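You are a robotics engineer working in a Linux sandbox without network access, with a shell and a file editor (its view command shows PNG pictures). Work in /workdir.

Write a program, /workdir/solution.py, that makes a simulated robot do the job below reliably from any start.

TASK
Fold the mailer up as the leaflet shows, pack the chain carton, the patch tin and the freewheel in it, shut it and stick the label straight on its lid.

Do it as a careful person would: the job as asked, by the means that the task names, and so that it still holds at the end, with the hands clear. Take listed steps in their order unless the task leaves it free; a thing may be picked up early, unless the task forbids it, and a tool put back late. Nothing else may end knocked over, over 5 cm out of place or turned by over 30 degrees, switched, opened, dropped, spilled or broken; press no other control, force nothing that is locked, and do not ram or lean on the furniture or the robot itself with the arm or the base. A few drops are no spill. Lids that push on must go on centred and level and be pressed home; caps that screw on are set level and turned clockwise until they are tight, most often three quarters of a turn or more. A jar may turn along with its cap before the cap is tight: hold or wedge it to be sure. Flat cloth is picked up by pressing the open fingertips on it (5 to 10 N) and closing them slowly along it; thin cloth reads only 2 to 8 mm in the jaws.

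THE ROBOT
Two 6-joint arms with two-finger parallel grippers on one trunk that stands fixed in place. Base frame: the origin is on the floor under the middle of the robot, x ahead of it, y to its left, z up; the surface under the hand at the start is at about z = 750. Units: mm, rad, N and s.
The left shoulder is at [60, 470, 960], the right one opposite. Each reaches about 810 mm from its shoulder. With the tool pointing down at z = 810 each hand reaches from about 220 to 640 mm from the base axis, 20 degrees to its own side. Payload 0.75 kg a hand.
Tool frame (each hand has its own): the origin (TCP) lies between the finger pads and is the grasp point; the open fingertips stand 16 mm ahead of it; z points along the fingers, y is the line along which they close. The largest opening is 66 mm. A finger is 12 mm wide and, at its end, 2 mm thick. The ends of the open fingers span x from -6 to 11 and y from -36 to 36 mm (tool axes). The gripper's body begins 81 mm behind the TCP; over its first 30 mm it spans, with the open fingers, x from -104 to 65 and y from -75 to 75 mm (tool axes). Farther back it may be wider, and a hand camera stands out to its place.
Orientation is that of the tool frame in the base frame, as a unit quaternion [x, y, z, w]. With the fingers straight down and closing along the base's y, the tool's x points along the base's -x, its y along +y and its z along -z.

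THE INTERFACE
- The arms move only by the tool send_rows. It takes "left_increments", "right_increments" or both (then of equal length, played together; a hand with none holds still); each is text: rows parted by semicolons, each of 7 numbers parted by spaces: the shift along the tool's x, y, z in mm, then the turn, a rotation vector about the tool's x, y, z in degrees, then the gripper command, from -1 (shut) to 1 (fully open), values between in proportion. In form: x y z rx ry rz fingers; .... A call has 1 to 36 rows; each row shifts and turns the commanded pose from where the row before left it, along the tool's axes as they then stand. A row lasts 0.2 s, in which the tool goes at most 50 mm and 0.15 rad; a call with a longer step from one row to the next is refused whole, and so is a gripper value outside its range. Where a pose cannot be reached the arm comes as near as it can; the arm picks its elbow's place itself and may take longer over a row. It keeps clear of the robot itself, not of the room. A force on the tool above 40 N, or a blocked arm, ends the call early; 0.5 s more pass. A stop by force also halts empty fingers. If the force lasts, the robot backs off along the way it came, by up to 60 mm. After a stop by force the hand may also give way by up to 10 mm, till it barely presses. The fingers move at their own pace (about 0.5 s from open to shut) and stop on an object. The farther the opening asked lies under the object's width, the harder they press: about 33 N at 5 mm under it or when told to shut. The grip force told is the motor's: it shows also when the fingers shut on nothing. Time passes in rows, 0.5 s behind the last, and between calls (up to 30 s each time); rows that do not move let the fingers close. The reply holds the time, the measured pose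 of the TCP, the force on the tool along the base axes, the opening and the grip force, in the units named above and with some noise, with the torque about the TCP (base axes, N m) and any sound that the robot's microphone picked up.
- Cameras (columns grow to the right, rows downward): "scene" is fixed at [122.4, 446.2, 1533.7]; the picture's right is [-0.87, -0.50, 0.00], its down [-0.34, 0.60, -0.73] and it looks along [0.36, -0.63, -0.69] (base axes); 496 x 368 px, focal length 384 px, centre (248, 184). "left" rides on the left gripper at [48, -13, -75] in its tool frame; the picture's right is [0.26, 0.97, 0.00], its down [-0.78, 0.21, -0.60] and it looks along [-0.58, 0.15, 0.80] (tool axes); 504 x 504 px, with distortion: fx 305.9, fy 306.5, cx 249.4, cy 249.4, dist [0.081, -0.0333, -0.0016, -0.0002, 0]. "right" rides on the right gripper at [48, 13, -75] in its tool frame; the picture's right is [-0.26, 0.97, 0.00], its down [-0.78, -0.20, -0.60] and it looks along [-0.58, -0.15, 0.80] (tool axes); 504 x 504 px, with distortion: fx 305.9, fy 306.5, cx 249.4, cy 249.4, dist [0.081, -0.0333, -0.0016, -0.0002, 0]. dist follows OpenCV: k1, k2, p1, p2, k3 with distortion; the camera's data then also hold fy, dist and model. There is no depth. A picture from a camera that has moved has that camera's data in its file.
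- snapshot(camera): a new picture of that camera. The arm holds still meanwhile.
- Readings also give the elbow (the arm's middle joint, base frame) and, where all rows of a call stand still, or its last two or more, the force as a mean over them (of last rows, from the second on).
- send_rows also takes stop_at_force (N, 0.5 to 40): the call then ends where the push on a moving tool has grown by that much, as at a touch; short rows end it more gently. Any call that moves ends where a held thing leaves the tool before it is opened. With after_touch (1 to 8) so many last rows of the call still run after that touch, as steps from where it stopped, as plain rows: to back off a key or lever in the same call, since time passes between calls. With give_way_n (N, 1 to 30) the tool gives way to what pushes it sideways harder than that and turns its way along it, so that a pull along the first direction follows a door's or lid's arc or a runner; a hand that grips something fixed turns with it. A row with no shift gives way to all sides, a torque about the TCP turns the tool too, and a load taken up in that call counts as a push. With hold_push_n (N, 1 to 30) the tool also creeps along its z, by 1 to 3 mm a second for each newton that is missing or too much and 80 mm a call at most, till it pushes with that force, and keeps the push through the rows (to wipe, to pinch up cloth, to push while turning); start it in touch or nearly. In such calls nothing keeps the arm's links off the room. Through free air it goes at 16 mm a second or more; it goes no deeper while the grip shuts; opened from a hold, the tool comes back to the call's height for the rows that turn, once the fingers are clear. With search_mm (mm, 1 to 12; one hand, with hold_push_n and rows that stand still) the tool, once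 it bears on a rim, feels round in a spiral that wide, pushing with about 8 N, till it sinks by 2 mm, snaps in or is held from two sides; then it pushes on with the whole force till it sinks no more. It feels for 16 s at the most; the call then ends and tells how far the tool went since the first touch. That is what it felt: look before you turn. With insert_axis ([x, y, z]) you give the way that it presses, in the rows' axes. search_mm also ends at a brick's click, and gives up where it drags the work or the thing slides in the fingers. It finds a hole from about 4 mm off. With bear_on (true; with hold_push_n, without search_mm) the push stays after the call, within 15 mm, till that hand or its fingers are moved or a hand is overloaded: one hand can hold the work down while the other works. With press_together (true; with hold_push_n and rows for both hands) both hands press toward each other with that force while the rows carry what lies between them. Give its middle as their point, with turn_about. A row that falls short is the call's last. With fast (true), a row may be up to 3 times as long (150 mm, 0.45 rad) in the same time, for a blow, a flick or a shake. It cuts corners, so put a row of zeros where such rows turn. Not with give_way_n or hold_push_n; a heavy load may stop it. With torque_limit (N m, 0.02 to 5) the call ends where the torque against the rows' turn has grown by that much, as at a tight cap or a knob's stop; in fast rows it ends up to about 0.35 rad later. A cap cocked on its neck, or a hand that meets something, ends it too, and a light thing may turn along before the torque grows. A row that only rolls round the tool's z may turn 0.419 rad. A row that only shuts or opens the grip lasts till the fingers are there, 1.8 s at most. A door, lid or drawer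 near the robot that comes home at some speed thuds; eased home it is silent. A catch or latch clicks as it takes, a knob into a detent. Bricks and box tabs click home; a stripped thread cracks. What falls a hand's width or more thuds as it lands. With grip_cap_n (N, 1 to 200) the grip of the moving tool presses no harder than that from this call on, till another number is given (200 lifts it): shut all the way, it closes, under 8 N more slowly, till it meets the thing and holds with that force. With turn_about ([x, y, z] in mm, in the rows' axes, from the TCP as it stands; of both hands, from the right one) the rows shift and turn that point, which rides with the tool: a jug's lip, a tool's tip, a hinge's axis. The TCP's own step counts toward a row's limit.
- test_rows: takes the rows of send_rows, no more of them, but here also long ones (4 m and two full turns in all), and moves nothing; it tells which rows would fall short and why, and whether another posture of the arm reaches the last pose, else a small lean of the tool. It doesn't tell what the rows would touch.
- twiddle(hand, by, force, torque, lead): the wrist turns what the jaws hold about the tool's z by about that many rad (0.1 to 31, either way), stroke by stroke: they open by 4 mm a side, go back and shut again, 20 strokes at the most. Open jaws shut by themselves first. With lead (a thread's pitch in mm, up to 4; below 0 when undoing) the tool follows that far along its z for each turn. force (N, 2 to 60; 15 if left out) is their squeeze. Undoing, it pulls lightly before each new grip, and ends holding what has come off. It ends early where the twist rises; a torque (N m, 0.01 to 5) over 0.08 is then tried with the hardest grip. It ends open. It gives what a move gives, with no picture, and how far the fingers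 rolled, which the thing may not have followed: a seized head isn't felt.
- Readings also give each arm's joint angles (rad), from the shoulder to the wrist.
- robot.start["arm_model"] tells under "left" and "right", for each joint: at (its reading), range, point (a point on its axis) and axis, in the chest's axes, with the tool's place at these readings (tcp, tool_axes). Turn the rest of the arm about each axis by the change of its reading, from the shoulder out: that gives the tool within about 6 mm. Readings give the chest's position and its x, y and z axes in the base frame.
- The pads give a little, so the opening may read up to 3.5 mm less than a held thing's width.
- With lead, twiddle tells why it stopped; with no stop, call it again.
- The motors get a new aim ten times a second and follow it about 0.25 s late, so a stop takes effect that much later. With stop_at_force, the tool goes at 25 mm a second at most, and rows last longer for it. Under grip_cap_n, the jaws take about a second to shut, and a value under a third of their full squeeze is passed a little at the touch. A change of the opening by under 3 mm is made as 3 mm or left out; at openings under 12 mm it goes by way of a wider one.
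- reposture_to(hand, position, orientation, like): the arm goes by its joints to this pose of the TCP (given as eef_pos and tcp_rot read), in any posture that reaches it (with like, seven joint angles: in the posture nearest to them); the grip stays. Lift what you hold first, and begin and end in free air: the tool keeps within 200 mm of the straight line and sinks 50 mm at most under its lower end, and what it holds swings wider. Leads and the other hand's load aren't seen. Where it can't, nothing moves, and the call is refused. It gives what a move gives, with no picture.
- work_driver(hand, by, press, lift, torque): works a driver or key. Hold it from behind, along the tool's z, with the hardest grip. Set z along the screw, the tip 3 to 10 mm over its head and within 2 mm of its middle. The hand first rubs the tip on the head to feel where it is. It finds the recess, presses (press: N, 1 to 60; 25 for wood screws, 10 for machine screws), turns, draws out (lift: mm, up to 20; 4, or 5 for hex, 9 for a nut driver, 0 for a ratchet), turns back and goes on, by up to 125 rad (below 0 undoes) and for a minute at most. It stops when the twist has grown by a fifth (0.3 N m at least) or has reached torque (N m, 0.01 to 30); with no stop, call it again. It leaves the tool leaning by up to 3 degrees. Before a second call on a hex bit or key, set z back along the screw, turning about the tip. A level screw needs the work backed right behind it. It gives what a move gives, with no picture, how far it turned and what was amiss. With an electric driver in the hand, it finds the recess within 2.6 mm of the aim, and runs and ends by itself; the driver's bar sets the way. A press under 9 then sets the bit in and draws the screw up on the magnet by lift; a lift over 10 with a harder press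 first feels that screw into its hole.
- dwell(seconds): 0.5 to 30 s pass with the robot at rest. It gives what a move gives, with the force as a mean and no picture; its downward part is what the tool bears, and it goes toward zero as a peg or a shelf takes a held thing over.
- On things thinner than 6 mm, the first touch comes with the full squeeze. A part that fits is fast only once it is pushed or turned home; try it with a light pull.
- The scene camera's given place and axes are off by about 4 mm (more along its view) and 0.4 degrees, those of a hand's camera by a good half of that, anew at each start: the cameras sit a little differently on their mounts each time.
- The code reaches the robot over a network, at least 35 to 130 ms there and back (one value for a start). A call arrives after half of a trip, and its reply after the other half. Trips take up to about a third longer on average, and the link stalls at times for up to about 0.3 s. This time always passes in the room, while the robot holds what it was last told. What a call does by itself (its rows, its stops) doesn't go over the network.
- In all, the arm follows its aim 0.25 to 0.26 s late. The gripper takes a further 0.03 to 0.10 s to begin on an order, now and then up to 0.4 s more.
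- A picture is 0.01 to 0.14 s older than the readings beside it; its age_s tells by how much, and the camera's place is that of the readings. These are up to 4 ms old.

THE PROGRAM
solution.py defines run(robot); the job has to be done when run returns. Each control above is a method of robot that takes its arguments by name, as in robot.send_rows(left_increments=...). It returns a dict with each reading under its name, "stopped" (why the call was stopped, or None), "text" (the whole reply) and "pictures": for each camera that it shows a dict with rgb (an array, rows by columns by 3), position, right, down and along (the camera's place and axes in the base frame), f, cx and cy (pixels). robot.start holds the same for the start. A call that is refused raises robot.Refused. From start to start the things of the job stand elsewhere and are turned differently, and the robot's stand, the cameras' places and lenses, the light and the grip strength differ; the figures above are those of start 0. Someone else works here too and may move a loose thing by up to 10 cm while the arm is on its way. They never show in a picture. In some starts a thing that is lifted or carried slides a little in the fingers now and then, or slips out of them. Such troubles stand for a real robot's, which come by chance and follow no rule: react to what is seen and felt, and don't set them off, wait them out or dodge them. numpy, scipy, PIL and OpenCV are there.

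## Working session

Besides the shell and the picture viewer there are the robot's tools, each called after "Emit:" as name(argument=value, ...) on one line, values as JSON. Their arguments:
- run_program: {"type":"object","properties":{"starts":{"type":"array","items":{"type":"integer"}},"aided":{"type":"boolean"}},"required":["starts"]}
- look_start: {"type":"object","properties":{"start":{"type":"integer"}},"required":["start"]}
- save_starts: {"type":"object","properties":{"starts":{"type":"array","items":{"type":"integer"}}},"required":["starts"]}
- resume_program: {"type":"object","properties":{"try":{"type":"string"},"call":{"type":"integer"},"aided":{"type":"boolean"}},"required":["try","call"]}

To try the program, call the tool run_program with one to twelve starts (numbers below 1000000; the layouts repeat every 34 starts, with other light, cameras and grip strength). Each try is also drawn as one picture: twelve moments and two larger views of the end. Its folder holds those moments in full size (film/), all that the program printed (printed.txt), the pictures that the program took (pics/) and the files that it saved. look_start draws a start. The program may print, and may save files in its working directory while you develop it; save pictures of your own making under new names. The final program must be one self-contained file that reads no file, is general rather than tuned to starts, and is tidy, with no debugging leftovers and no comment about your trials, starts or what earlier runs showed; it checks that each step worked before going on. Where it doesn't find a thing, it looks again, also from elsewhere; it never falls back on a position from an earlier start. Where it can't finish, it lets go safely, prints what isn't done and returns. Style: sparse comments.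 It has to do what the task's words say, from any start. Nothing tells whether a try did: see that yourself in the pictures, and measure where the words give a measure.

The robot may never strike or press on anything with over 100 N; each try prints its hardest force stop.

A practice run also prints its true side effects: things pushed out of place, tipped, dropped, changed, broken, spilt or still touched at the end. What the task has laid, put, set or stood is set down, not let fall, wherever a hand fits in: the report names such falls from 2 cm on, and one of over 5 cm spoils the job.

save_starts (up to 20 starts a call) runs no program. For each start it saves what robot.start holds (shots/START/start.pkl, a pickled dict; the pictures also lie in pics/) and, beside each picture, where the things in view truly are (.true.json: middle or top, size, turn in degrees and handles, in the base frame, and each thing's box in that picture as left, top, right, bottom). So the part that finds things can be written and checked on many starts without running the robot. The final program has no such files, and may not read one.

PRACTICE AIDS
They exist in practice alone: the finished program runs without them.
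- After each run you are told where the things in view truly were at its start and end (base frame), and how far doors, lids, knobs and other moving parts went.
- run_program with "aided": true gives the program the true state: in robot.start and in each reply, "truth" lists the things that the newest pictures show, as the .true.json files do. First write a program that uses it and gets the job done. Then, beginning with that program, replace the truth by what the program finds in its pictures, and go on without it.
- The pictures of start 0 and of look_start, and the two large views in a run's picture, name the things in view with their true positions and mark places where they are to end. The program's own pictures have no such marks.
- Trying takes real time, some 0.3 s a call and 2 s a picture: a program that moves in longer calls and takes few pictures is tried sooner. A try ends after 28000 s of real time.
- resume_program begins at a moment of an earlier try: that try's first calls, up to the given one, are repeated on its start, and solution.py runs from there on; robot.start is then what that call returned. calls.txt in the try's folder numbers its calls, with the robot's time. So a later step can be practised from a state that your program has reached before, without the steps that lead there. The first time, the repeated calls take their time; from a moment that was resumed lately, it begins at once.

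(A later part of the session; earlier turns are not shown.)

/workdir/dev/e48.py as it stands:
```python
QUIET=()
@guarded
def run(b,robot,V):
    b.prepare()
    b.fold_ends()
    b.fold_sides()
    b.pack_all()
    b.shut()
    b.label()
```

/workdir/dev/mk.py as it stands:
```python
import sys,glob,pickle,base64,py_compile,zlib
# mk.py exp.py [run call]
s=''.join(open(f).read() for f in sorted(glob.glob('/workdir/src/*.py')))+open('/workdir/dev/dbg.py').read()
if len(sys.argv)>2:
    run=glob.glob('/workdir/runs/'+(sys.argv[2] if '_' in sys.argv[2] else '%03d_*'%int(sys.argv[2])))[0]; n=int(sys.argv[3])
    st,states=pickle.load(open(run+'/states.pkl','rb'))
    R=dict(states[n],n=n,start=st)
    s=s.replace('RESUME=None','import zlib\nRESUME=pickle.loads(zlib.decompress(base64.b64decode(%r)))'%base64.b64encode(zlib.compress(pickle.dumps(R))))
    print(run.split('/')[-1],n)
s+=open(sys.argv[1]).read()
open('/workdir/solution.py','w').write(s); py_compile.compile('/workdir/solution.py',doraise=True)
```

```bash
cd /workdir && wc -l src/*.py dev/dbg.py dev/mk.py dev/e48.py && cat src/a_core.py
```

```text
  214 src/a_core.py
  118 src/b_flat.py
  210 src/c_bot.py
   88 src/d_box.py
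  160 src/e_eye.py
  277 src/f_fold.py
  110 src/g_lid.py
  191 src/h_pack.py
  105 src/i_label.py
  157 src/j_job.py
  103 dev/dbg.py
   11 dev/mk.py
    9 dev/e48.py
 1753 total
import re
from collections import namedtuple
from functools import cached_property

import cv2
import numpy as np
from scipy.ndimage import gaussian_filter1d
from scipy.optimize import least_squares
from scipy.spatial.transform import Rotation as Rot

TABLE = 750.0
HANDS = ('left', 'right')
SIDE = {'left': -1, 'right': 1}
JOINTS = [0, 1, 3, 4, 5, 6]
EX, EY, EZ = np.eye(3)


class Failed(Exception):
    pass


def vec(*v):
    return np.array(v, float)


def unit(v):
    v = np.asarray(v, float)
    return v / np.linalg.norm(v)


def sind(deg):
    return np.sin(np.radians(deg))


def cosd(deg):
    return np.cos(np.radians(deg))


def expm(w):
    a = np.sqrt(w @ w)
    if a < 1e-12:
        return np.eye(3)
    x, y, z = w / a
    K = np.array([[0, -z, y], [z, 0, -x], [-y, x, 0]])
    return np.eye(3) + np.sin(a) * K + (1 - np.cos(a)) * K @ K


def logm(R):
    return Rot.from_matrix(R).as_rotvec()


def rot(axis, deg):
    return expm(unit(axis) * np.radians(deg))


def frame(z, y):
    z = unit(z)
    y = unit(np.asarray(y, float) - z * np.dot(y, z))
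    return np.column_stack([np.cross(y, z), y, z])


def cross(a, b):
    return a[..., [1, 2, 0]] * b[..., [2, 0, 1]] - a[..., [2, 0, 1]] * b[..., [1, 2, 0]]


DOWN = frame(-EZ, EY)
TIP = vec(4.7, 0, 16)
# The gripper's bulk behind its fingertips, as boxes in the tool's axes
BULK = np.array([((-25, -76, -117), (21, 76, -90)), ((-120, -23, -157), (-70, 23, -110)),
                 ((-80, -38, -215), (30, 38, -117)), ((20, -28, -112), (64, 28, -88))], float)
TRUNK_EDGE = np.array([(x, y, z) for x, z in ((178, 838), (178, 808), (148, 838)) for y in range(-600, 600, 12)], float)


def gap(p, R, points):
    """The least distance of points from the bulk of a hand at a pose."""
    local = ((points - p) @ R)[:, None]
    return np.linalg.norm(local - np.clip(local, BULK[:, 0], BULK[:, 1]), axis=2).min()


class Arm:
    """Kinematics of one arm. Poses are those of the point between the fingertips."""
    STIFFNESS = vec(150, 320, 330, 50, 115, 30) * 1000

    def __init__(self, name, start):
        self.name = name
        m = start['arm_model'][name]
        self.at = np.array(m['at'])[JOINTS]
        self.limits = np.array(m['range'])[JOINTS]
        self.axes = np.array([unit(m['axis'][j]) for j in JOINTS])
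        self.points = np.array(m['point'])[JOINTS] + vec(0, 0, round(start['chest position'][2]))
        self.tcp = np.array(m['tcp']) + vec(0, 0, round(start['chest position'][2]))
        self.tool = Rot.from_matrix(np.array(m['tool_axes']).T).as_matrix()
        self.offset = np.zeros(6)
        self.mount = np.zeros(6)
        self.read(start)
        self.opening = 66.0
        self.settle()

    def settle(self):
        """Take the measured pose as the commanded one."""
        self.cmd, self.push = self.raw, np.zeros(3)
        self.goal = self.q.copy()
        self.lag = np.zeros(6)

    def fk(self, q):
        R, t = np.eye(3), np.zeros(3)
        axes, points = np.empty((6, 3)), np.empty((6, 3))
        for j in range(6):
            axes[j], points[j] = R @ self.axes[j], R @ self.points[j] + t
            Q = expm(axes[j] * (q[j] - self.at[j]))
            R, t = Q @ R, Q @ (t - points[j]) + points[j]
        p = R @ self.tcp + t
        return p, R @ self.tool, cross(axes, p - points).T, axes.T

    def true(self, q):
        p, R, Jp, Jr = self.fk(q + self.offset)
        return p + R @ TIP, R, Jp + cross(Jr.T, R @ TIP).T, Jr

    def ik(self, p, R, q):
        q = q.copy()
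        for _ in range(40):
            p0, R0, Jp, Jr = self.true(q)
            e = np.r_[p - p0, 200 * logm(R @ R0.T)]
            if np.abs(e).max() < .02:
                break
            J = np.vstack([Jp, 200 * Jr])
            d = np.linalg.solve(J.T @ J + np.eye(6), J.T @ e)
            q += d * min(1, .3 / np.abs(d).max())
        return q, np.abs(e).max()

    def posture(self, p, R):
        """Joint angles for a pose, with the elbow up and the wrist unflipped; None if out of reach."""
        for roll in (0, 2, -2):
            q, miss = self.ik(p, R, vec(np.arctan2(*(p - self.points[0])[1::-1]), .4, 1.3, 0, 1.2, roll))
            if q[4] < 0:
                q[3:] = q[3] + np.pi, -q[4], q[5] + np.pi
            q[3:] = (q[3:] + np.pi) % (2 * np.pi) - np.pi
            if miss < 1 and self.within(q):
                return q
        return None

    def within(self, q):
        return (q > self.limits[:, 0] + .03).all() and (q < self.limits[:, 1] - .03).all()

    def read(self, reply):
        n = self.name
        self.raw = np.array(reply[n + '_eef_pos']), Rot.from_quat(reply[n + '_tcp_rot']).as_matrix()
        q = np.array(reply[n + '_joint angles'])[JOINTS]
        p, _, Jp, _ = self.fk(q)
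        self.q = q + Jp.T @ np.linalg.solve(Jp @ Jp.T + 3e3 * np.eye(3), self.raw[0] - p)
        self.width = reply[n + '_gripper_width']
        self.force = np.array(reply[n + '_force'])

    @property
    def pose(self):
        return self.true(self.q)[:2]

    @property
    def aim(self):
        return self.true(self.goal)[:2]

    def friction(self, q):
        """How far the joints rest off their command after turning up and after turning down."""
        p, R = self.fk(q)[:2]
        reach = np.linalg.norm((p - 200 * R[:, 2] - self.points[1])[:2]) - 450
        return vec(-2.5, -11 + .028 * reach, -8, -2, 0, -3) / 1000, vec(2.5, 27 + .075 * reach, 7.5, 2, 7, 3) / 1000

    def trim(self, gain):
        """Put a miss in free air down to the command, so that the next row makes up for it."""
        p0, R0 = self.fk(self.goal)[:2]
        p1, R1 = self.fk(self.goal + gain * (self.q - self.goal))[:2]
        self.cmd = self.cmd[0] + p1 - p0, R1 @ R0.T @ self.cmd[1]

    def row(self, q, opening, push):
        """One row towards joint angles q, leading each joint by its friction and by what it takes to push."""
        lo, hi = self.friction(q)
        self.lag = np.clip(self.lag - (q - self.goal) * (hi - lo) / .004, lo, hi)
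        self.goal, self.opening, self.push = q, opening, push
        p1, R1 = self.fk(q - self.lag + push @ self.true(q)[2] / self.STIFFNESS)[:2]
        p0, R0 = self.cmd
        shift, turn = R0.T @ (p1 - p0), logm(R0.T @ R1)
        shift *= min(1, 49.5 / max(np.linalg.norm(shift), 1e-9))
        turn *= min(1, .148 / max(np.linalg.norm(turn), 1e-9))
        row = np.round(np.r_[shift, np.degrees(turn), opening / 33 - 1], 3)
        self.cmd = p0 + R0 @ row[:3], R0 @ expm(np.radians(row[3:6]))
        return ' '.join('%.3f' % x for x in row)


def camera_pose(pic):
    R = np.column_stack([pic['right'], pic['down'], pic['along']])
    return np.array(pic['position'], float), Rot.from_matrix(R).as_matrix()


def project(pic, X, pose):
    c = (np.asarray(X, float) - pose[0]) @ pose[1]
    z = np.maximum(c[..., 2], 1e-3)
    x, y = c[..., 0] / z, c[..., 1] / z
    if 'dist' in pic:
        k1, k2, p1, p2, k3 = pic['dist']
        r2 = np.minimum(x * x + y * y, 2.0)
        k = 1 + k1 * r2 + k2 * r2 ** 2 + k3 * r2 ** 3
        x, y = x * k + 2 * p1 * x * y + p2 * (r2 + 2 * x * x), y * k + p1 * (r2 + 2 * y * y) + 2 * p2 * x * y
    return np.clip(np.stack([pic['f'] * x + pic['cx'], pic.get('fy', pic['f']) * y + pic['cy']], -1), -9999, 9999)


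def sample(img, px):
    px = px.astype(np.float32)
    shape = px.shape[:-1]
    px = px.reshape(shape[0], -1, 2)
    return cv2.remap(img, px[..., 0], px[..., 1], cv2.INTER_LINEAR).reshape(shape + img.shape[2:])


def nudge(pose, x):
    return pose[0] + x[:3], expm(x[3:6]) @ pose[1]
```

```bash
cd /workdir && cat src/b_flat.py src/c_bot.py
```

```text
# The flat blank in its own frame: x to the right, y towards the lid, in mm.
CARD = 2.6
HALF_OUTLINE = [
    (0, 287.3), (58, 287.3), (63, 286), (70.5, 281.5), (76.5, 273), (77.5, 255), (77.5, 230.5), (82.5, 230), (82.5, 223),
    (136.3, 204.3), (136.3, 169.5), (126, 154), (115, 139), (104, 129), (93, 123.5), (82.5, 121.5), (82.5, 120),
    (90.3, 120), (90.3, 118), (118.5, 116), (142.5, 102), (142.5, 63), (139.5, 60), (139.5, 58), (156.3, 58), (156.3, 54),
    (163, 53.5), (224.3, 50.5), (224.3, -50.5), (163, -53.5), (156.3, -54), (156.3, -58), (139.5, -58), (139.5, -60),
    (142.5, -63), (142.5, -102), (118.5, -116), (90.3, -118), (90.3, -119.3), (10.5, -119.3), (7.4, -111.9), (0, -108.8)]
OUTLINE = np.array(HALF_OUTLINE + [(-u, v) for u, v in HALF_OUTLINE[-2:0:-1]], float)
RIM, CUT, CREASE = 0, 1, 2


def flat_marks():
    lines = [(a, b, RIM) for a, b in zip(OUTLINE, np.roll(OUTLINE, -1, 0))]
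    for s in (-1, 1):
        for t in (-1, 1):
            lines += [((87 * s, 19 * t), (87 * s, 40.5 * t), CUT), ((95 * s, 59 * t), (137 * s, 59 * t), CUT),
                      ((90 * s, 64 * t), (90 * s, 114 * t), CREASE)]
        lines.append(((81.8 * s, 128), (81.8 * s, 220), CREASE))
    lines += [((-75, v), (75, v), CREASE) for v in (-56.5, 56.5, 119.4, 229.1)]
    marks = []
    for a, b, kind in lines:
        a, d = np.array(a, float), np.subtract(b, a)
        length = np.linalg.norm(d)
        n, d = int(length / 7), d / length
        marks += [(*(a + d * (2 + (i + .5) / n * (length - 4))), -d[1], d[0], kind) for i in range(n)]
    marks = np.array(marks)
    return marks[:, :2], marks[:, 2:4], marks[:, 4].astype(int)


MARKS, MARK_NORMALS, MARK_KINDS = flat_marks()


class Place:
    """A frame that lies on the table."""

    def __init__(self, x, y, yaw):
        self.xyt = vec(x, y, yaw)
        self.origin, self.R = vec(x, y, TABLE), expm(EZ * yaw)

    def __call__(self, p):
        return self.origin + np.asarray(p, float) @ self.R.T

    def flat(self, uv, z=CARD):
        return self.origin + uv @ self.R[:, :2].T + EZ * z

    def local(self, p):
        return (p - self.origin) @ self.R


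def card_contrast(pic):
    """Log brightness in which card stands out from wood, and where either is in view."""
    rgb = pic['rgb'].astype(np.float32) + 8
    soft = cv2.GaussianBlur(rgb, (0, 0), 1.5)
    brown = ((np.log(soft[..., 0] / soft[..., 2]) > .24) & (soft[..., 0] > 60)).astype(np.uint8)
    brown = cv2.morphologyEx(brown, cv2.MORPH_CLOSE, np.ones((9, 9), np.uint8))
    brown = cv2.erode(brown, np.ones((5, 5), np.uint8), borderValue=0)
    return np.log(rgb[..., 2] * .7 + rgb[..., 1] * .3), brown.astype(np.float32)


def search_blank(pic, pose, guess, reach, turn, count=1):
    """The likeliest places of the flat blank round a guess, by its outline."""
    grey, usable = card_contrast(pic)
    res, k = 3.0, int(reach / 3)
    axis = np.arange(-110 - k, 111 + k) * res
    px = project(pic, guess.flat(np.stack(np.meshgrid(axis, axis), -1)), pose)
    seen = cv2.erode((sample(usable, px) > .99).astype(np.uint8), np.ones((3, 3), np.uint8))
    gy, gx = np.gradient(sample(cv2.GaussianBlur(grey, (0, 0), 1.0), px))
    weight = seen / (np.hypot(gx, gy) + .05)
    gx, gy = (cv2.GaussianBlur(g * weight, (0, 0), 1.5) for g in (gx, gy))
    found = []
    for a in np.radians(np.arange(-turn, turn + .1, 2)):
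        R = expm(EZ * a)[:2, :2]
        cells = np.round(MARKS[MARK_KINDS == RIM] @ R.T / res).astype(int) + 110
        score = np.zeros((2 * k + 1, 2 * k + 1), np.float32)
        for (i, j), n in zip(cells, MARK_NORMALS[MARK_KINDS == RIM] @ R.T):
            score -= gx[j:j + 2 * k + 1, i:i + 2 * k + 1] * n[0] + gy[j:j + 2 * k + 1, i:i + 2 * k + 1] * n[1]
        j, i = np.unravel_index(score.argmax(), score.shape)
        found.append((score[j, i], Place(*guess.flat(vec(i - k, j - k) * res)[:2], guess.xyt[2] + a)))
    return [place for _, place in sorted(found, key=lambda f: -f[0])[:count]]


def fit_camera(pic, pose, place, radii=(14, 10, 6, 4, 3, 2.5)):
    """The camera pose that puts the blank's lines on those in the picture, its weight, and the share that fits."""
    grey, usable = card_contrast(pic)
    grey = cv2.GaussianBlur(grey, (0, 0), .7)
    along = MARK_NORMALS[:, ::-1] * [1, -1]
    origin, rows = pose[0], np.arange(len(MARKS))
    for radius in radii:
        s = np.linspace(-1, 1, 41) * (radius + 3)
        ds = s[1] - s[0]
        uv = (MARKS[:, None, None] + s[:, None, None] * MARK_NORMALS[:, None, None]
              + np.linspace(-2.5, 2.5, 5)[:, None] * along[:, None, None])
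        px = project(pic, place.flat(uv), pose)
        profile, seen = sample(grey, px).mean(2), sample(usable, px).min(2) > .9
        step = -gaussian_filter1d(profile, .8 / ds, order=1, mode='nearest') / ds
        line = gaussian_filter1d(profile, 1.5 / ds, order=2, mode='nearest', truncate=6) / ds ** 2 * 2
        r = np.where((MARK_KINDS == RIM)[:, None], step, line) * (np.abs(s) <= radius) * seen
        k = np.clip(r.argmax(1), 1, len(s) - 2)
        a, b, c = r[rows, k - 1], r[rows, k], r[rows, k + 1]
        seen = seen[:, 14:27].all(1)
        good = (a > 0) & (c > 0) & (b > np.where(MARK_KINDS == CREASE, .008, .025)) & seen
        good &= (MARK_KINDS != CREASE) | (radius < 7)
        if good.sum() < 20:
            return pose, np.zeros((6, 6)), 0, 0.0
        offset = s[k] + ds * .5 * (a - c) / np.minimum(a - 2 * b + c, -1e-9)
        X = place.flat(MARKS[good])
        hit = project(pic, place.flat((MARKS + offset[:, None] * MARK_NORMALS)[good]), pose)
        t = project(pic, place.flat((MARKS + along)[good]), pose) - project(pic, X, pose)
        normal = t[:, ::-1] * [1, -1] / np.maximum(np.linalg.norm(t, axis=1), 1e-9)[:, None]
        fit = least_squares(
            lambda x: np.r_[((project(pic, X, nudge(pose, x)) - hit) * normal).sum(1), (pose[0] + x[:3] - origin) / 60],
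            np.zeros(6), x_scale=[1, 1, 1, .003, .003, .003], loss='cauchy', f_scale=radius / 5, max_nfev=15)
        pose = nudge(pose, fit.x)
    fitting = int((np.abs(fit.fun[:-3]) < .8).sum())
    return pose, fit.jac.T @ fit.jac, fitting, fitting / seen.sum()


FINGER = np.array([(x, y, -back) for back, xs, ys in ((0, (-5, 5), (0, 2)), (16, (-11, 10), (1, 8)), (78, (-34, 32), (6, 32)))
                   for x in xs for y in ys], float)


class View:
    """A picture together with the readings at its time."""

    def __init__(self, pic, arm=None):
        self.pic, self.arm = pic, arm
        if arm:
            self.q, self.width = arm.q.copy(), arm.width
            p, R = camera_pose(pic)
            self.eye = arm.raw[1].T @ (p - arm.raw[0]) - TIP, arm.raw[1].T @ R

    @property
    def pose(self):
        if not self.arm:
            return camera_pose(self.pic)
        p, R = self.arm.true(self.q)[:2]
        c, C = nudge(self.arm.eye, self.arm.mount)
        return p + R @ c, R @ C

    @cached_property
    def free(self):
        """Where the hand's own fingers don't hide the view."""
        mask = np.zeros(self.pic['rgb'].shape[:2], np.uint8)
        mask[2:-2, 2:-2] = 1
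        for s in (-1, 1) if self.arm else ():
            px = project(self.pic, (FINGER + EY * self.width / 2) * [1, s, 1], self.eye)
            cv2.fillConvexPoly(mask, cv2.convexHull(px.astype(np.int32)), 0)
        return cv2.erode(mask, np.ones((9, 9), np.uint8), borderValue=1)

    @cached_property
    def logs(self):
        return np.log(cv2.GaussianBlur(self.pic['rgb'].astype(np.float32), (0, 0), .7) + 10)

    def flatten(self, image, points):
        """An image's values at a grid of points in the room; NaN where they aren't in view."""
        px = project(self.pic, points, self.pose)
        return np.where(sample(self.free, px) > 0, sample(image.astype(np.float32), px), np.nan)


class Bot:
    def __init__(self, robot):
        self.robot, self.reply, self.clicks = robot, robot.start, 0
        self.arms = {h: Arm(h, robot.start) for h in HANDS}
        for h, arm in self.arms.items():
            arm.eye = View(robot.start['pictures'][h], arm).eye

    def update(self, reply):
        self.reply = reply
        self.clicks += ''.join(re.findall(r'heard:.*', reply.get('text', ''))).count('click')
        for arm in self.arms.values():
            arm.read(reply)

    def look(self, camera):
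        return View(self.robot.snapshot(camera=camera)['pictures'][camera], self.arms.get(camera))

    def move(self, speed=25, turn=6.5, rest=0, options=None, **ways):
        """Play ways of (point, orientation, opening, push) for one hand or both; speed is in mm a row."""
        count = max(len(w) for w in ways.values())
        plans = {h: self.plan((*self.arms[h].aim, self.arms[h].opening, self.arms[h].push), way, count) for h, way in ways.items()}
        steps = np.max([self.steps(plan, speed, turn) for plan in plans.values()], 0)
        paths = {h: self.follow(self.arms[h], self.arms[h].goal, plan, steps) for h, plan in plans.items()}
        self.play({h: p + p[-1:] * rest for h, p in paths.items()}, options)

    def go(self, speed=40, turn=7.5, **ways):
        """A move that ends in free air."""
        self.move(speed, turn, 1, **ways)
        for h in ways:
            self.arms[h].trim(.7)

    def swing(self, **goals):
        """Go by the joints to the given angles."""
        paths = {}
        for h, stops in goals.items():
            arm = self.arms[h]
            q0, paths[h] = arm.goal, []
            for q1 in map(np.array, stops):
                paths[h] += [(q, arm.opening, 0 * EZ) for q in self.by_joints(arm, q0, q1)]
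                q0 = q1
        count = max(len(p) for p in paths.values()) + 1
        self.play({h: p + p[-1:] * (count - len(p)) for h, p in paths.items()})

    def hop(self, height, avoid=None, **goals):
        """Go to poses (point, orientation, opening) by way of a height over the table, or higher to pass over points."""
        paths = {}
        for h, (p, R, opening) in goals.items():
            arm = self.arms[h]
            for level in TABLE + np.arange(height, height + 151, 25):
                up, over = (np.r_[x[:2], max(x[2], level)] for x in (arm.aim[0], p))
                q = arm.posture(over, R)
                if q is None:
                    raise Failed('the %s hand cannot reach %s' % (h, np.round(over)))
                rise, across = self.line(arm, (arm.goal, arm.opening, arm.push), [(None, None, None, 0 * EZ), (up,)], 30), []
                for x in self.by_joints(arm, rise[-1][0], q):
                    at, axes = arm.true(x)[:2]
                    across.append((arm.ik(at + EZ * max(min(up[2], over[2]) - at[2], 0), axes, x)[0], opening, 0 * EZ))
                if avoid is None or min(gap(*arm.true(x)[:2], avoid) for x, _, _ in across) > 12:
                    break
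            paths[h] = rise + across + self.line(arm, across[-1], [(p,)], 25)
        count = max(len(p) for p in paths.values()) + 1
        self.play({h: p + p[-1:] * (count - len(p)) for h, p in paths.items()})
        for h in goals:
            self.arms[h].trim(.7)

    def line(self, arm, first, way, speed):
        plan = self.plan((*arm.true(first[0])[:2], *first[1:]), way, len(way))
        return self.follow(arm, first[0], plan, self.steps(plan, speed, 7.5))

    @staticmethod
    def plan(first, way, count):
        plan = [first]
        for i in range(count):
            given = (*way[i], None, None, None) if i < len(way) else (None,) * 4
            plan.append(tuple(old if new is None else new for old, new in zip(plan[-1], given)))
        return plan

    @staticmethod
    def steps(plan, speed, turn):
        return [max(1, int(np.ceil(max(np.linalg.norm(p1 - p0) / speed, np.degrees(np.linalg.norm(logm(R1 @ R0.T))) / turn,
                                       np.linalg.norm(f1 - f0) / 3) - .05)))
                for (p0, R0, _, f0), (p1, R1, _, f1) in zip(plan, plan[1:])]

    @staticmethod
    def follow(arm, q, plan, steps):
        path = []
        for (p0, R0, w0, f0), (p1, R1, w1, f1), n in zip(plan, plan[1:], steps):
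            turn = logm(R1 @ R0.T)
            for f in np.arange(1, n + 1) / n:
                q, miss = arm.ik(p0 + (p1 - p0) * f, expm(turn * f) @ R0, q)
                q[5] -= np.clip(q[5] - np.clip(q[5], *arm.limits[5] + [.04, -.04]), -.12, .12)
                if miss > 1 or not arm.within(q):
                    raise Failed('the %s hand cannot reach %s %s' % (arm.name, np.round(p0 + (p1 - p0) * f), np.round(q, 2)))
                path.append((q, w0 + (w1 - w0) * f, f0 + (f1 - f0) * f))
        return path

    @staticmethod
    def by_joints(arm, q0, q1):
        poses = [arm.fk(q0 + (q1 - q0) * f)[:2] for f in np.linspace(0, 1, 7)]
        n = int(6 * max(max(np.linalg.norm(b[0] - a[0]) / 45, np.linalg.norm(logm(b[1] @ a[1].T)) / .14)
                        for a, b in zip(poses, poses[1:]))) + 1
        return [q0 + (q1 - q0) * (i + 1) / n for i in range(n)]

    def play(self, paths, options=None):
        done = 0
        while done < max(len(p) for p in paths.values()):
            rows = {h + '_increments': '; '.join(self.arms[h].row(*x) for x in p[done:done + 36]) for h, p in paths.items()}
            self.update(self.robot.send_rows(**rows, **(options or {})))
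            why = self.reply['stopped']
            if not why:
                done += 36
                continue
            for h in paths if 'left the tool' in why else HANDS:
                self.arms[h].settle()
            if 'left the tool' not in why:
                raise Failed(why)
            done += int(re.search(r'row (\d+)', why).group(1))

    def aim_camera(self, hand, target, along, distance, heading):
        """The hand's pose from which its camera looks along a direction at a target."""
        c, C = self.arms[hand].eye
        R = frame(along, heading) @ C.T
        return target - unit(along) * distance - R @ c, R


def calibrate(shots, place):
    """Fit the arms' reading errors and the blank's place to camera poses (view, pose, weight) in the blank's frame."""
    arms = list({view.arm for view, _, _ in shots})
    spread = np.r_[.025, .012, .012, .07, .04, .07, [2.0] * 3, [.004] * 3]
    floor = np.diag(vec(.4, .4, .4, .0012, .0012, .0012) ** 2)
    whiten = [np.linalg.cholesky(np.linalg.inv(np.linalg.inv(w) + floor)).T for _, _, w in shots]

    def residuals(x):
        at = Place(*(place.xyt + x[:3] * [1, 1, .005]))
        for i, arm in enumerate(arms):
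            arm.offset, arm.mount = (x[3 + 12 * i:15 + 12 * i] * spread).reshape(2, 6)
        out = [x[3:]]
        for arm in arms:
            q = next(view.q for view, _, _ in shots if view.arm is arm)
            out.append((arm.fk(q + arm.offset)[0] - arm.fk(q)[0]) / 6)
        for (view, (c, C), _), W in zip(shots, whiten):
            p, R = view.pose
            out.append(W @ np.r_[at.local(p) - c, logm(at.R.T @ R @ C.T)])
        return np.concatenate(out)

    fit = least_squares(residuals, np.zeros(3 + 12 * len(arms)), loss='soft_l1', f_scale=2.5)
    return Place(*(place.xyt + fit.x[:3] * [1, 1, .005])), residuals(fit.x)[15 * len(arms):].reshape(-1, 6)


def measure_blank(view, guess, reach, turn):
    """(view, camera pose in the blank's frame, weight) and the blank's rough place, or None if it isn't seen."""
    pose, home, best = view.pose, Place(0, 0, 0), None
    for place in search_blank(view.pic, pose, guess, reach, turn, 3):
        (c, C), weight, count, share = fit_camera(view.pic, (home(place.local(pose[0])), place.R.T @ pose[1]), home)
        if count > 70 and share > .55 and (not best or count > best[0]):
            best = count, (view, (home.local(c), C), weight), place
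            if share > .75:
                break
    return best and best[1:]


def locate(shot):
    """The blank's place from one camera pose in its frame."""
    view, (c, C), _ = shot
    p, R = view.pose
    yaw = logm(R @ C.T)[2]
    return Place(*(p - expm(EZ * yaw) @ c)[:2], yaw)
```

```bash
cd /workdir && cat src/d_box.py src/e_eye.py
```

```text
def mailer_panels():
    """name: (parent, point on the crease, direction away from the crease, outline in the flat blank)"""
    def both(half):
        return half + [(-u, v) for u, v in half[::-1]]

    panels = {
        'base': (None, (0, 0), (0, 1), both([(93.3, -56.5), (93.3, 56.5)])),
        'front': ('base', (0, -56.5), (0, -1), both([(4, -109.6), (9, -114), (10.5, -119.3), (90.3, -119.3), (90.3, -56.5)])),
        'back': ('base', (0, 56.5), (0, 1), both([(90.3, 56.5), (90.3, 119.4)])),
        'lid': ('back', (0, 119.4), (0, 1), both([(82.3, 119.4), (82.3, 229.1)])),
        'flap': ('lid', (0, 229.1), (0, 1), both([(77.5, 229.1), (77.5, 255), (76.5, 273), (70.5, 281.5), (60, 287.3)]))}
    ear = [(90, 60), (139.5, 60), (142.5, 63), (142.5, 102), (118.5, 116), (90, 118)]
    sides = {
        'front ear': ('front', 90, [(u, -v) for u, v in ear]),
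        'back ear': ('back', 90, ear),
        'outer': ('base', 93.3, [(93.3, -58), (156.3, -58), (156.3, 58), (93.3, 58)]),
        'top': ('outer', 156.3, [(156.3, -54), (163.1, -53.5), (163.1, 53.5), (156.3, 54)]),
        'inner': ('top', 163.1, [(163.1, -53.5), (224.3, -50.5), (224.3, 50.5), (163.1, 53.5)]),
        'wing': ('lid', 82, [(82, 121.5), (93, 123.5), (104, 129), (115, 139), (136.3, 169.5), (136.3, 204.3), (82, 223)])}
    for h, s in SIDE.items():
        for name, (parent, crease, outline) in sides.items():
            parent = h + ' ' + parent if parent in sides else parent
            panels[h + ' ' + name] = parent, (crease * s, 0), (s, 0), [(u * s, v) for u, v in outline]
    return {name: (parent, vec(*at, CARD / 2), vec(*away, 0), np.array(outline, float))
            for name, (parent, at, away, outline) in panels.items()}


PANELS = mailer_panels()


def panel_frames(place, folds):
    """For each panel (t, R), so that t + R @ p is where the point p of the flat blank lies. Folds are in degrees."""
    frames = {None: (place.origin, place.R)}
    for name, (parent, at, away, _) in PANELS.items():
        t, R = frames[parent]
        Q = R @ rot(np.cross(away, EZ), folds.get(name, 0))
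        frames[name] = t + R @ at - Q @ at, Q
    return frames


def panel_edges():
    """Points along every panel's outline, with their directions; creases count for the panel nearer the base."""
    points, names = [], []
    for name, (parent, at, away, outline) in PANELS.items():
        for a, b in zip(outline, np.roll(outline, -1, 0)):
            length = np.linalg.norm(b - a)
            if length > 9 and not (parent and np.abs(np.array([a, b]) @ away[:2] - at @ away).max() < .1):
                count = int(length / 6)
                points += [(*(a + (b - a) * (i + .5) / count), CARD / 2, *(b - a) / length, 0) for i in range(count)]
                names += [name] * count
    return np.array(points).reshape(-1, 2, 3), np.array(names)


EDGES, EDGE_PANELS = panel_edges()
PANEL_MAP = np.full((620, 620), -1, np.int32)
for number, (*_, corners) in enumerate(PANELS.values()):
    cv2.fillPoly(PANEL_MAP, [np.round(corners + 310).astype(np.int32)], number)


def carried_by(name):
    """A panel and all that hangs on it."""
    return [name] + [n for child, (parent, *_) in PANELS.items() if parent == name for n in carried_by(child)]


def outline_points(place, folds):
    return np.vstack([t + EDGES[EDGE_PANELS == name, 0] @ R.T for name, (t, R) in panel_frames(place, folds).items() if name])


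def visible_edges(eye, place, folds, names):
    """The points and directions of these panels' edges, and which of them no other panel hides."""
    frames = panel_frames(place, folds)
    points, along = [], []
    for name in names:
        t, R = frames[name]
        edges = EDGES[EDGE_PANELS == name]
        points.append(t + edges[:, 0] @ R.T + R[:, 2] * np.sign((eye - t) @ R[:, 2]) * CARD / 2)
        along.append(edges[:, 1] @ R.T)
    points = np.vstack(points)
    open_to_view = np.ones(len(points), bool)
    for number, name in enumerate(PANELS):
        t, R = frames[name]
        a, b = (points - t) @ R, (eye - t) @ R
        share = (CARD / 2 - a[:, 2]) / (b[2] - a[:, 2] + 1e-9)
        i, j = np.clip(np.round(a + share[:, None] * (b - a))[:, :2].T + 310, 0, 619).astype(int)
        open_to_view &= (PANEL_MAP[j, i] != number) | (share * np.linalg.norm(b - a, axis=1) < 3) | (share > 1)
    return points, np.vstack(along), open_to_view


def grid(xs, ys):
    return np.stack(np.meshgrid(xs, ys), -1).astype(float)


def round_rectangle(length, width, *offsets):
    """Pairs of points along a rectangle, each offset outwards from it."""
    pairs = []
    for n, half in ((vec(1, 0), (length / 2, width / 2)), (vec(0, 1), (width / 2, length / 2))):
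        for t in np.linspace(5 - half[1], half[1] - 5, int(half[1] / 3)):
            pairs += [[s * (n * (half[0] + d) + n[::-1] * t) for d in pair] for s in (-1, 1) for pair in offsets]
    return np.array(pairs)


def round_circle(*radii):
    return np.array([[r * vec(cosd(a), sind(a)) for r in pair] for a in range(0, 360, 10) for pair in radii])


def coloured(channel, least):
    def mask(logs):
        found = (logs[..., channel] - logs[..., 0] > least) & (logs.argmax(2) == channel)
        return cv2.morphologyEx(found.astype(np.uint8), cv2.MORPH_CLOSE, np.ones((11, 11), np.uint8))
    return mask


def brass(logs):
    return 2 * logs[..., 0] - logs[..., 2]


def red(logs):
    return logs[..., 0]


# name: turns to try, then for finding and for fitting: what stands out, and pairs of points where it does and doesn't
PATTERNS = {
    'chain carton': (range(0, 180, 10), coloured(2, .45), round_rectangle(100, 52, (-7, 14)), red, round_rectangle(94, 45, (0, -3), (0, 3))),
    'patch tin': (range(0, 180, 10), coloured(1, .3), round_rectangle(70, 40, (-6, 14)), red, round_rectangle(63, 34, (0, -3), (0, 3))),
    'freewheel': ([0], brass, round_circle((21, 28.5), (21, 27)), brass, round_circle((23, 26.5), (19.5, 16))),
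    'label': (range(-80, 91, 10), lambda logs: logs[..., 2], round_rectangle(85, 60, (-4, 6)), red, round_rectangle(85, 60, (-1.5, 1.5)))}


def match(view, image, pairs, plane, reach, turns, step):
    """How well a pattern fits at best in a plane (origin, axes), and its own origin and axes there."""
    k, m = int(reach / step), int(np.linalg.norm(pairs, axis=2).max() / step) + 1
    axis, size, (origin, R) = np.arange(-k - m, k + m + 1) * step, 2 * k + 1, plane
    flat = view.flatten(image, origin + grid(axis, axis) @ R[:, :2].T)
    best = -np.inf, None
    for turn in turns:
        score = np.zeros((size, size), np.float32)
        for (i, j), (a, b) in np.round(pairs @ rot(EZ, turn)[:2, :2].T / step).astype(int) + m:
            score += np.nan_to_num(np.clip(flat[j:j + size, i:i + size] - flat[b:b + size, a:a + size], -1, 1))
        j, i = np.unravel_index(cv2.GaussianBlur(score, (0, 0), 1).argmax(), score.shape)
        if score[j, i] / len(pairs) > best[0]:
            best = score[j, i] / len(pairs), (origin + R @ vec(i - k, j - k, 0) * step, R @ rot(EZ, turn))
    return best


def find_in_plane(view, name, plane, reach):
    turns, coarse, outline, fine, lines = PATTERNS[name]
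    score, plane = match(view, coarse(view.logs), outline, plane, reach, turns, 3)
    if score < .4:
        return 0, plane
    fit, plane = match(view, fine(view.logs), lines, plane, 10, np.arange(-12, 13) if turns[1:] else [0], .7)
    return score + fit, plane


def find_pattern(view, name, z, around, reach):
    """How well a thing whose top is at height z shows in a view, and its place."""
    score, (origin, R) = find_in_plane(view, name, (around((0, 0, z)), around.R), reach)
    return score, Place(*origin[:2], np.arctan2(R[1, 0], R[0, 0]))


def table_room(views):
    """How far back the table is free behind the working spot, and how far it reaches to the left."""
    xs, ys = np.arange(280, 720, 3), np.arange(-105, 440, 3)
    points = Place(0, 0, 0).flat(grid(xs, ys), 0)
    wood, white, seen = np.zeros((3,) + points.shape[:2], bool)
    for view in views:
        warmth, blue = (view.flatten(x, points) for x in (view.logs[..., 0] - view.logs[..., 2], view.logs[..., 2]))
        middle = np.ix_((ys > 100) & (ys < 280), xs < 600)
        warmth, blue = warmth - np.nanmedian(warmth[middle]), blue - np.nanmedian(blue[middle])
        wood |= (np.abs(warmth) < .2) & (blue > -.4)
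        white |= (warmth < -.35) & (blue > .5)
        seen |= ~np.isnan(blue)
    white = cv2.morphologyEx(white.astype(np.uint8), cv2.MORPH_OPEN, np.ones((9, 3), np.uint8))
    back = xs[white[ys < 85].any(0) & (xs > 560)]
    left = ys[(wood[:, xs < 600].sum(1) < .3 * seen[:, xs < 600].sum(1) + 1) & (ys > 260)]
    return np.append(back, xs[-1])[0], np.append(left, ys[-1])[0]


FOLD_RANGES = {'front': (0, 104), 'back': (0, 100), 'lid': (-51, 94), 'flap': (-15, 121), 'ear': (-45, 130), 'outer': (0, 91), 'wing': (-15, 130)}


class Edges:
    """Scores how well an outline in the room lies on the edges in a view."""

    def __init__(self, view, blur=1.0):
        self.pic, self.pose = view.pic, view.pose
        blue, warmth = view.logs[..., 2], view.logs[..., 0] - view.logs[..., 2]
        hand = ((warmth < .2) & (blue < np.log(105))).astype(np.uint8)
        hand = cv2.dilate(cv2.morphologyEx(hand, cv2.MORPH_OPEN, np.ones((7, 7), np.uint8)), np.ones((7, 7), np.uint8))
        self.usable = (view.free * (1 - hand)).astype(np.float32)
        self.slopes = np.dstack([g for x in (blue, 1.5 * warmth) for g in np.gradient(cv2.GaussianBlur(x, (0, 0), blur))]) * blur ** .7

    def score(self, points, along):
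        """For arrays (candidate, point, xyz), the score of each point."""
        px = project(self.pic, points, self.pose)
        t = project(self.pic, points + along, self.pose) - px
        t /= np.linalg.norm(t, axis=-1, keepdims=True) + 1e-9
        g = sample(self.slopes, px)
        across = np.hypot(g[..., 0] * t[..., 0] - g[..., 1] * t[..., 1], g[..., 2] * t[..., 0] - g[..., 3] * t[..., 1])
        lengthwise = np.hypot(g[..., 0] * t[..., 1] + g[..., 1] * t[..., 0], g[..., 2] * t[..., 1] + g[..., 3] * t[..., 0])
        return (across / (across + 2 * lengthwise + .03) - .25) * sample(self.usable, px)


def fit_place(edges, place, folds, names, reach, turn, step):
    """The mailer's best place within a reach and a turn of the given one, and the mean score of the edges in view."""
    k = int(reach / step)
    shifts = np.c_[grid(*[np.arange(-k, k + 1) * step] * 2).reshape(-1, 2), np.zeros((2 * k + 1) ** 2)]
    outlines = []
    for e in edges:
        points, along, seen = visible_edges(e.pose[0], place, folds, names)
        outlines.append((e, points[seen] - place.origin, along[seen]))
    best = -np.inf, place, 0
    for a in np.arange(-int(turn / step * 2), int(turn / step * 2) + 1) * step / 2:
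        R = rot(EZ, a).T
        scores = np.hstack([e.score(place.origin + shifts[:, None] + points @ R, along @ R) for e, points, along in outlines])
        i = scores.sum(1).argmax()
        if scores[i].sum() > best[0]:
            best = scores[i].sum(), Place(*(place.xyt + [*shifts[i, :2], np.radians(a)])), scores[i].sum() / ((scores[i] != 0).sum() + 10)
    return best[1:]


def outline_score(edges, place, folds):
    """How much of the mailer's outline shows in the views; lines that fall together in a picture count once."""
    total = 0
    for e in edges:
        points, along, seen = visible_edges(e.pose[0], place, folds, PANELS)
        points, along = np.vstack([(points + along * d)[seen] for d in (-2, 0, 2)]), np.vstack([along[seen]] * 3)
        _, cell, count = np.unique(project(e.pic, points, e.pose) // 3 @ [1, 20000], return_inverse=True, return_counts=True)
        total += (e.score(points[None], along)[0] / count[cell]).sum()
    return total


def track(views, place, folds, loose, reach):
    """Fit the mailer's place and its loose folds, starting from what is expected; also gives how well the whole fits."""
    coarse, rough, fine = ([Edges(view, blur) for view in views] for blur in (4, 2, 1))
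    firm = [name for name in PANELS if not any(name in carried_by(other) for other in loose)]
    if reach > 12:
        place = fit_place(coarse, place, folds, firm, reach, 30, 6)[0]
    place = fit_place(rough, place, folds, firm, 12, 6, 3)[0]
    place = fit_place(fine, place, folds, firm, 3, 1.5, 1)[0]
    found = dict(folds)
    for edges in (rough, rough, fine):
        for name in filter(loose.__contains__, PANELS):
            angles = found[name] + np.arange(-3, 4) if edges is fine else np.arange(*FOLD_RANGES[name.split()[-1]], 3)
            found[name] = max(angles, key=lambda a: outline_score(edges, place, {**found, name: a}) - min(abs(a - folds[name]) / 5, 4))
    place, score = fit_place(fine, place, found, PANELS, 2, 1, .5)
    return place, found, score
```

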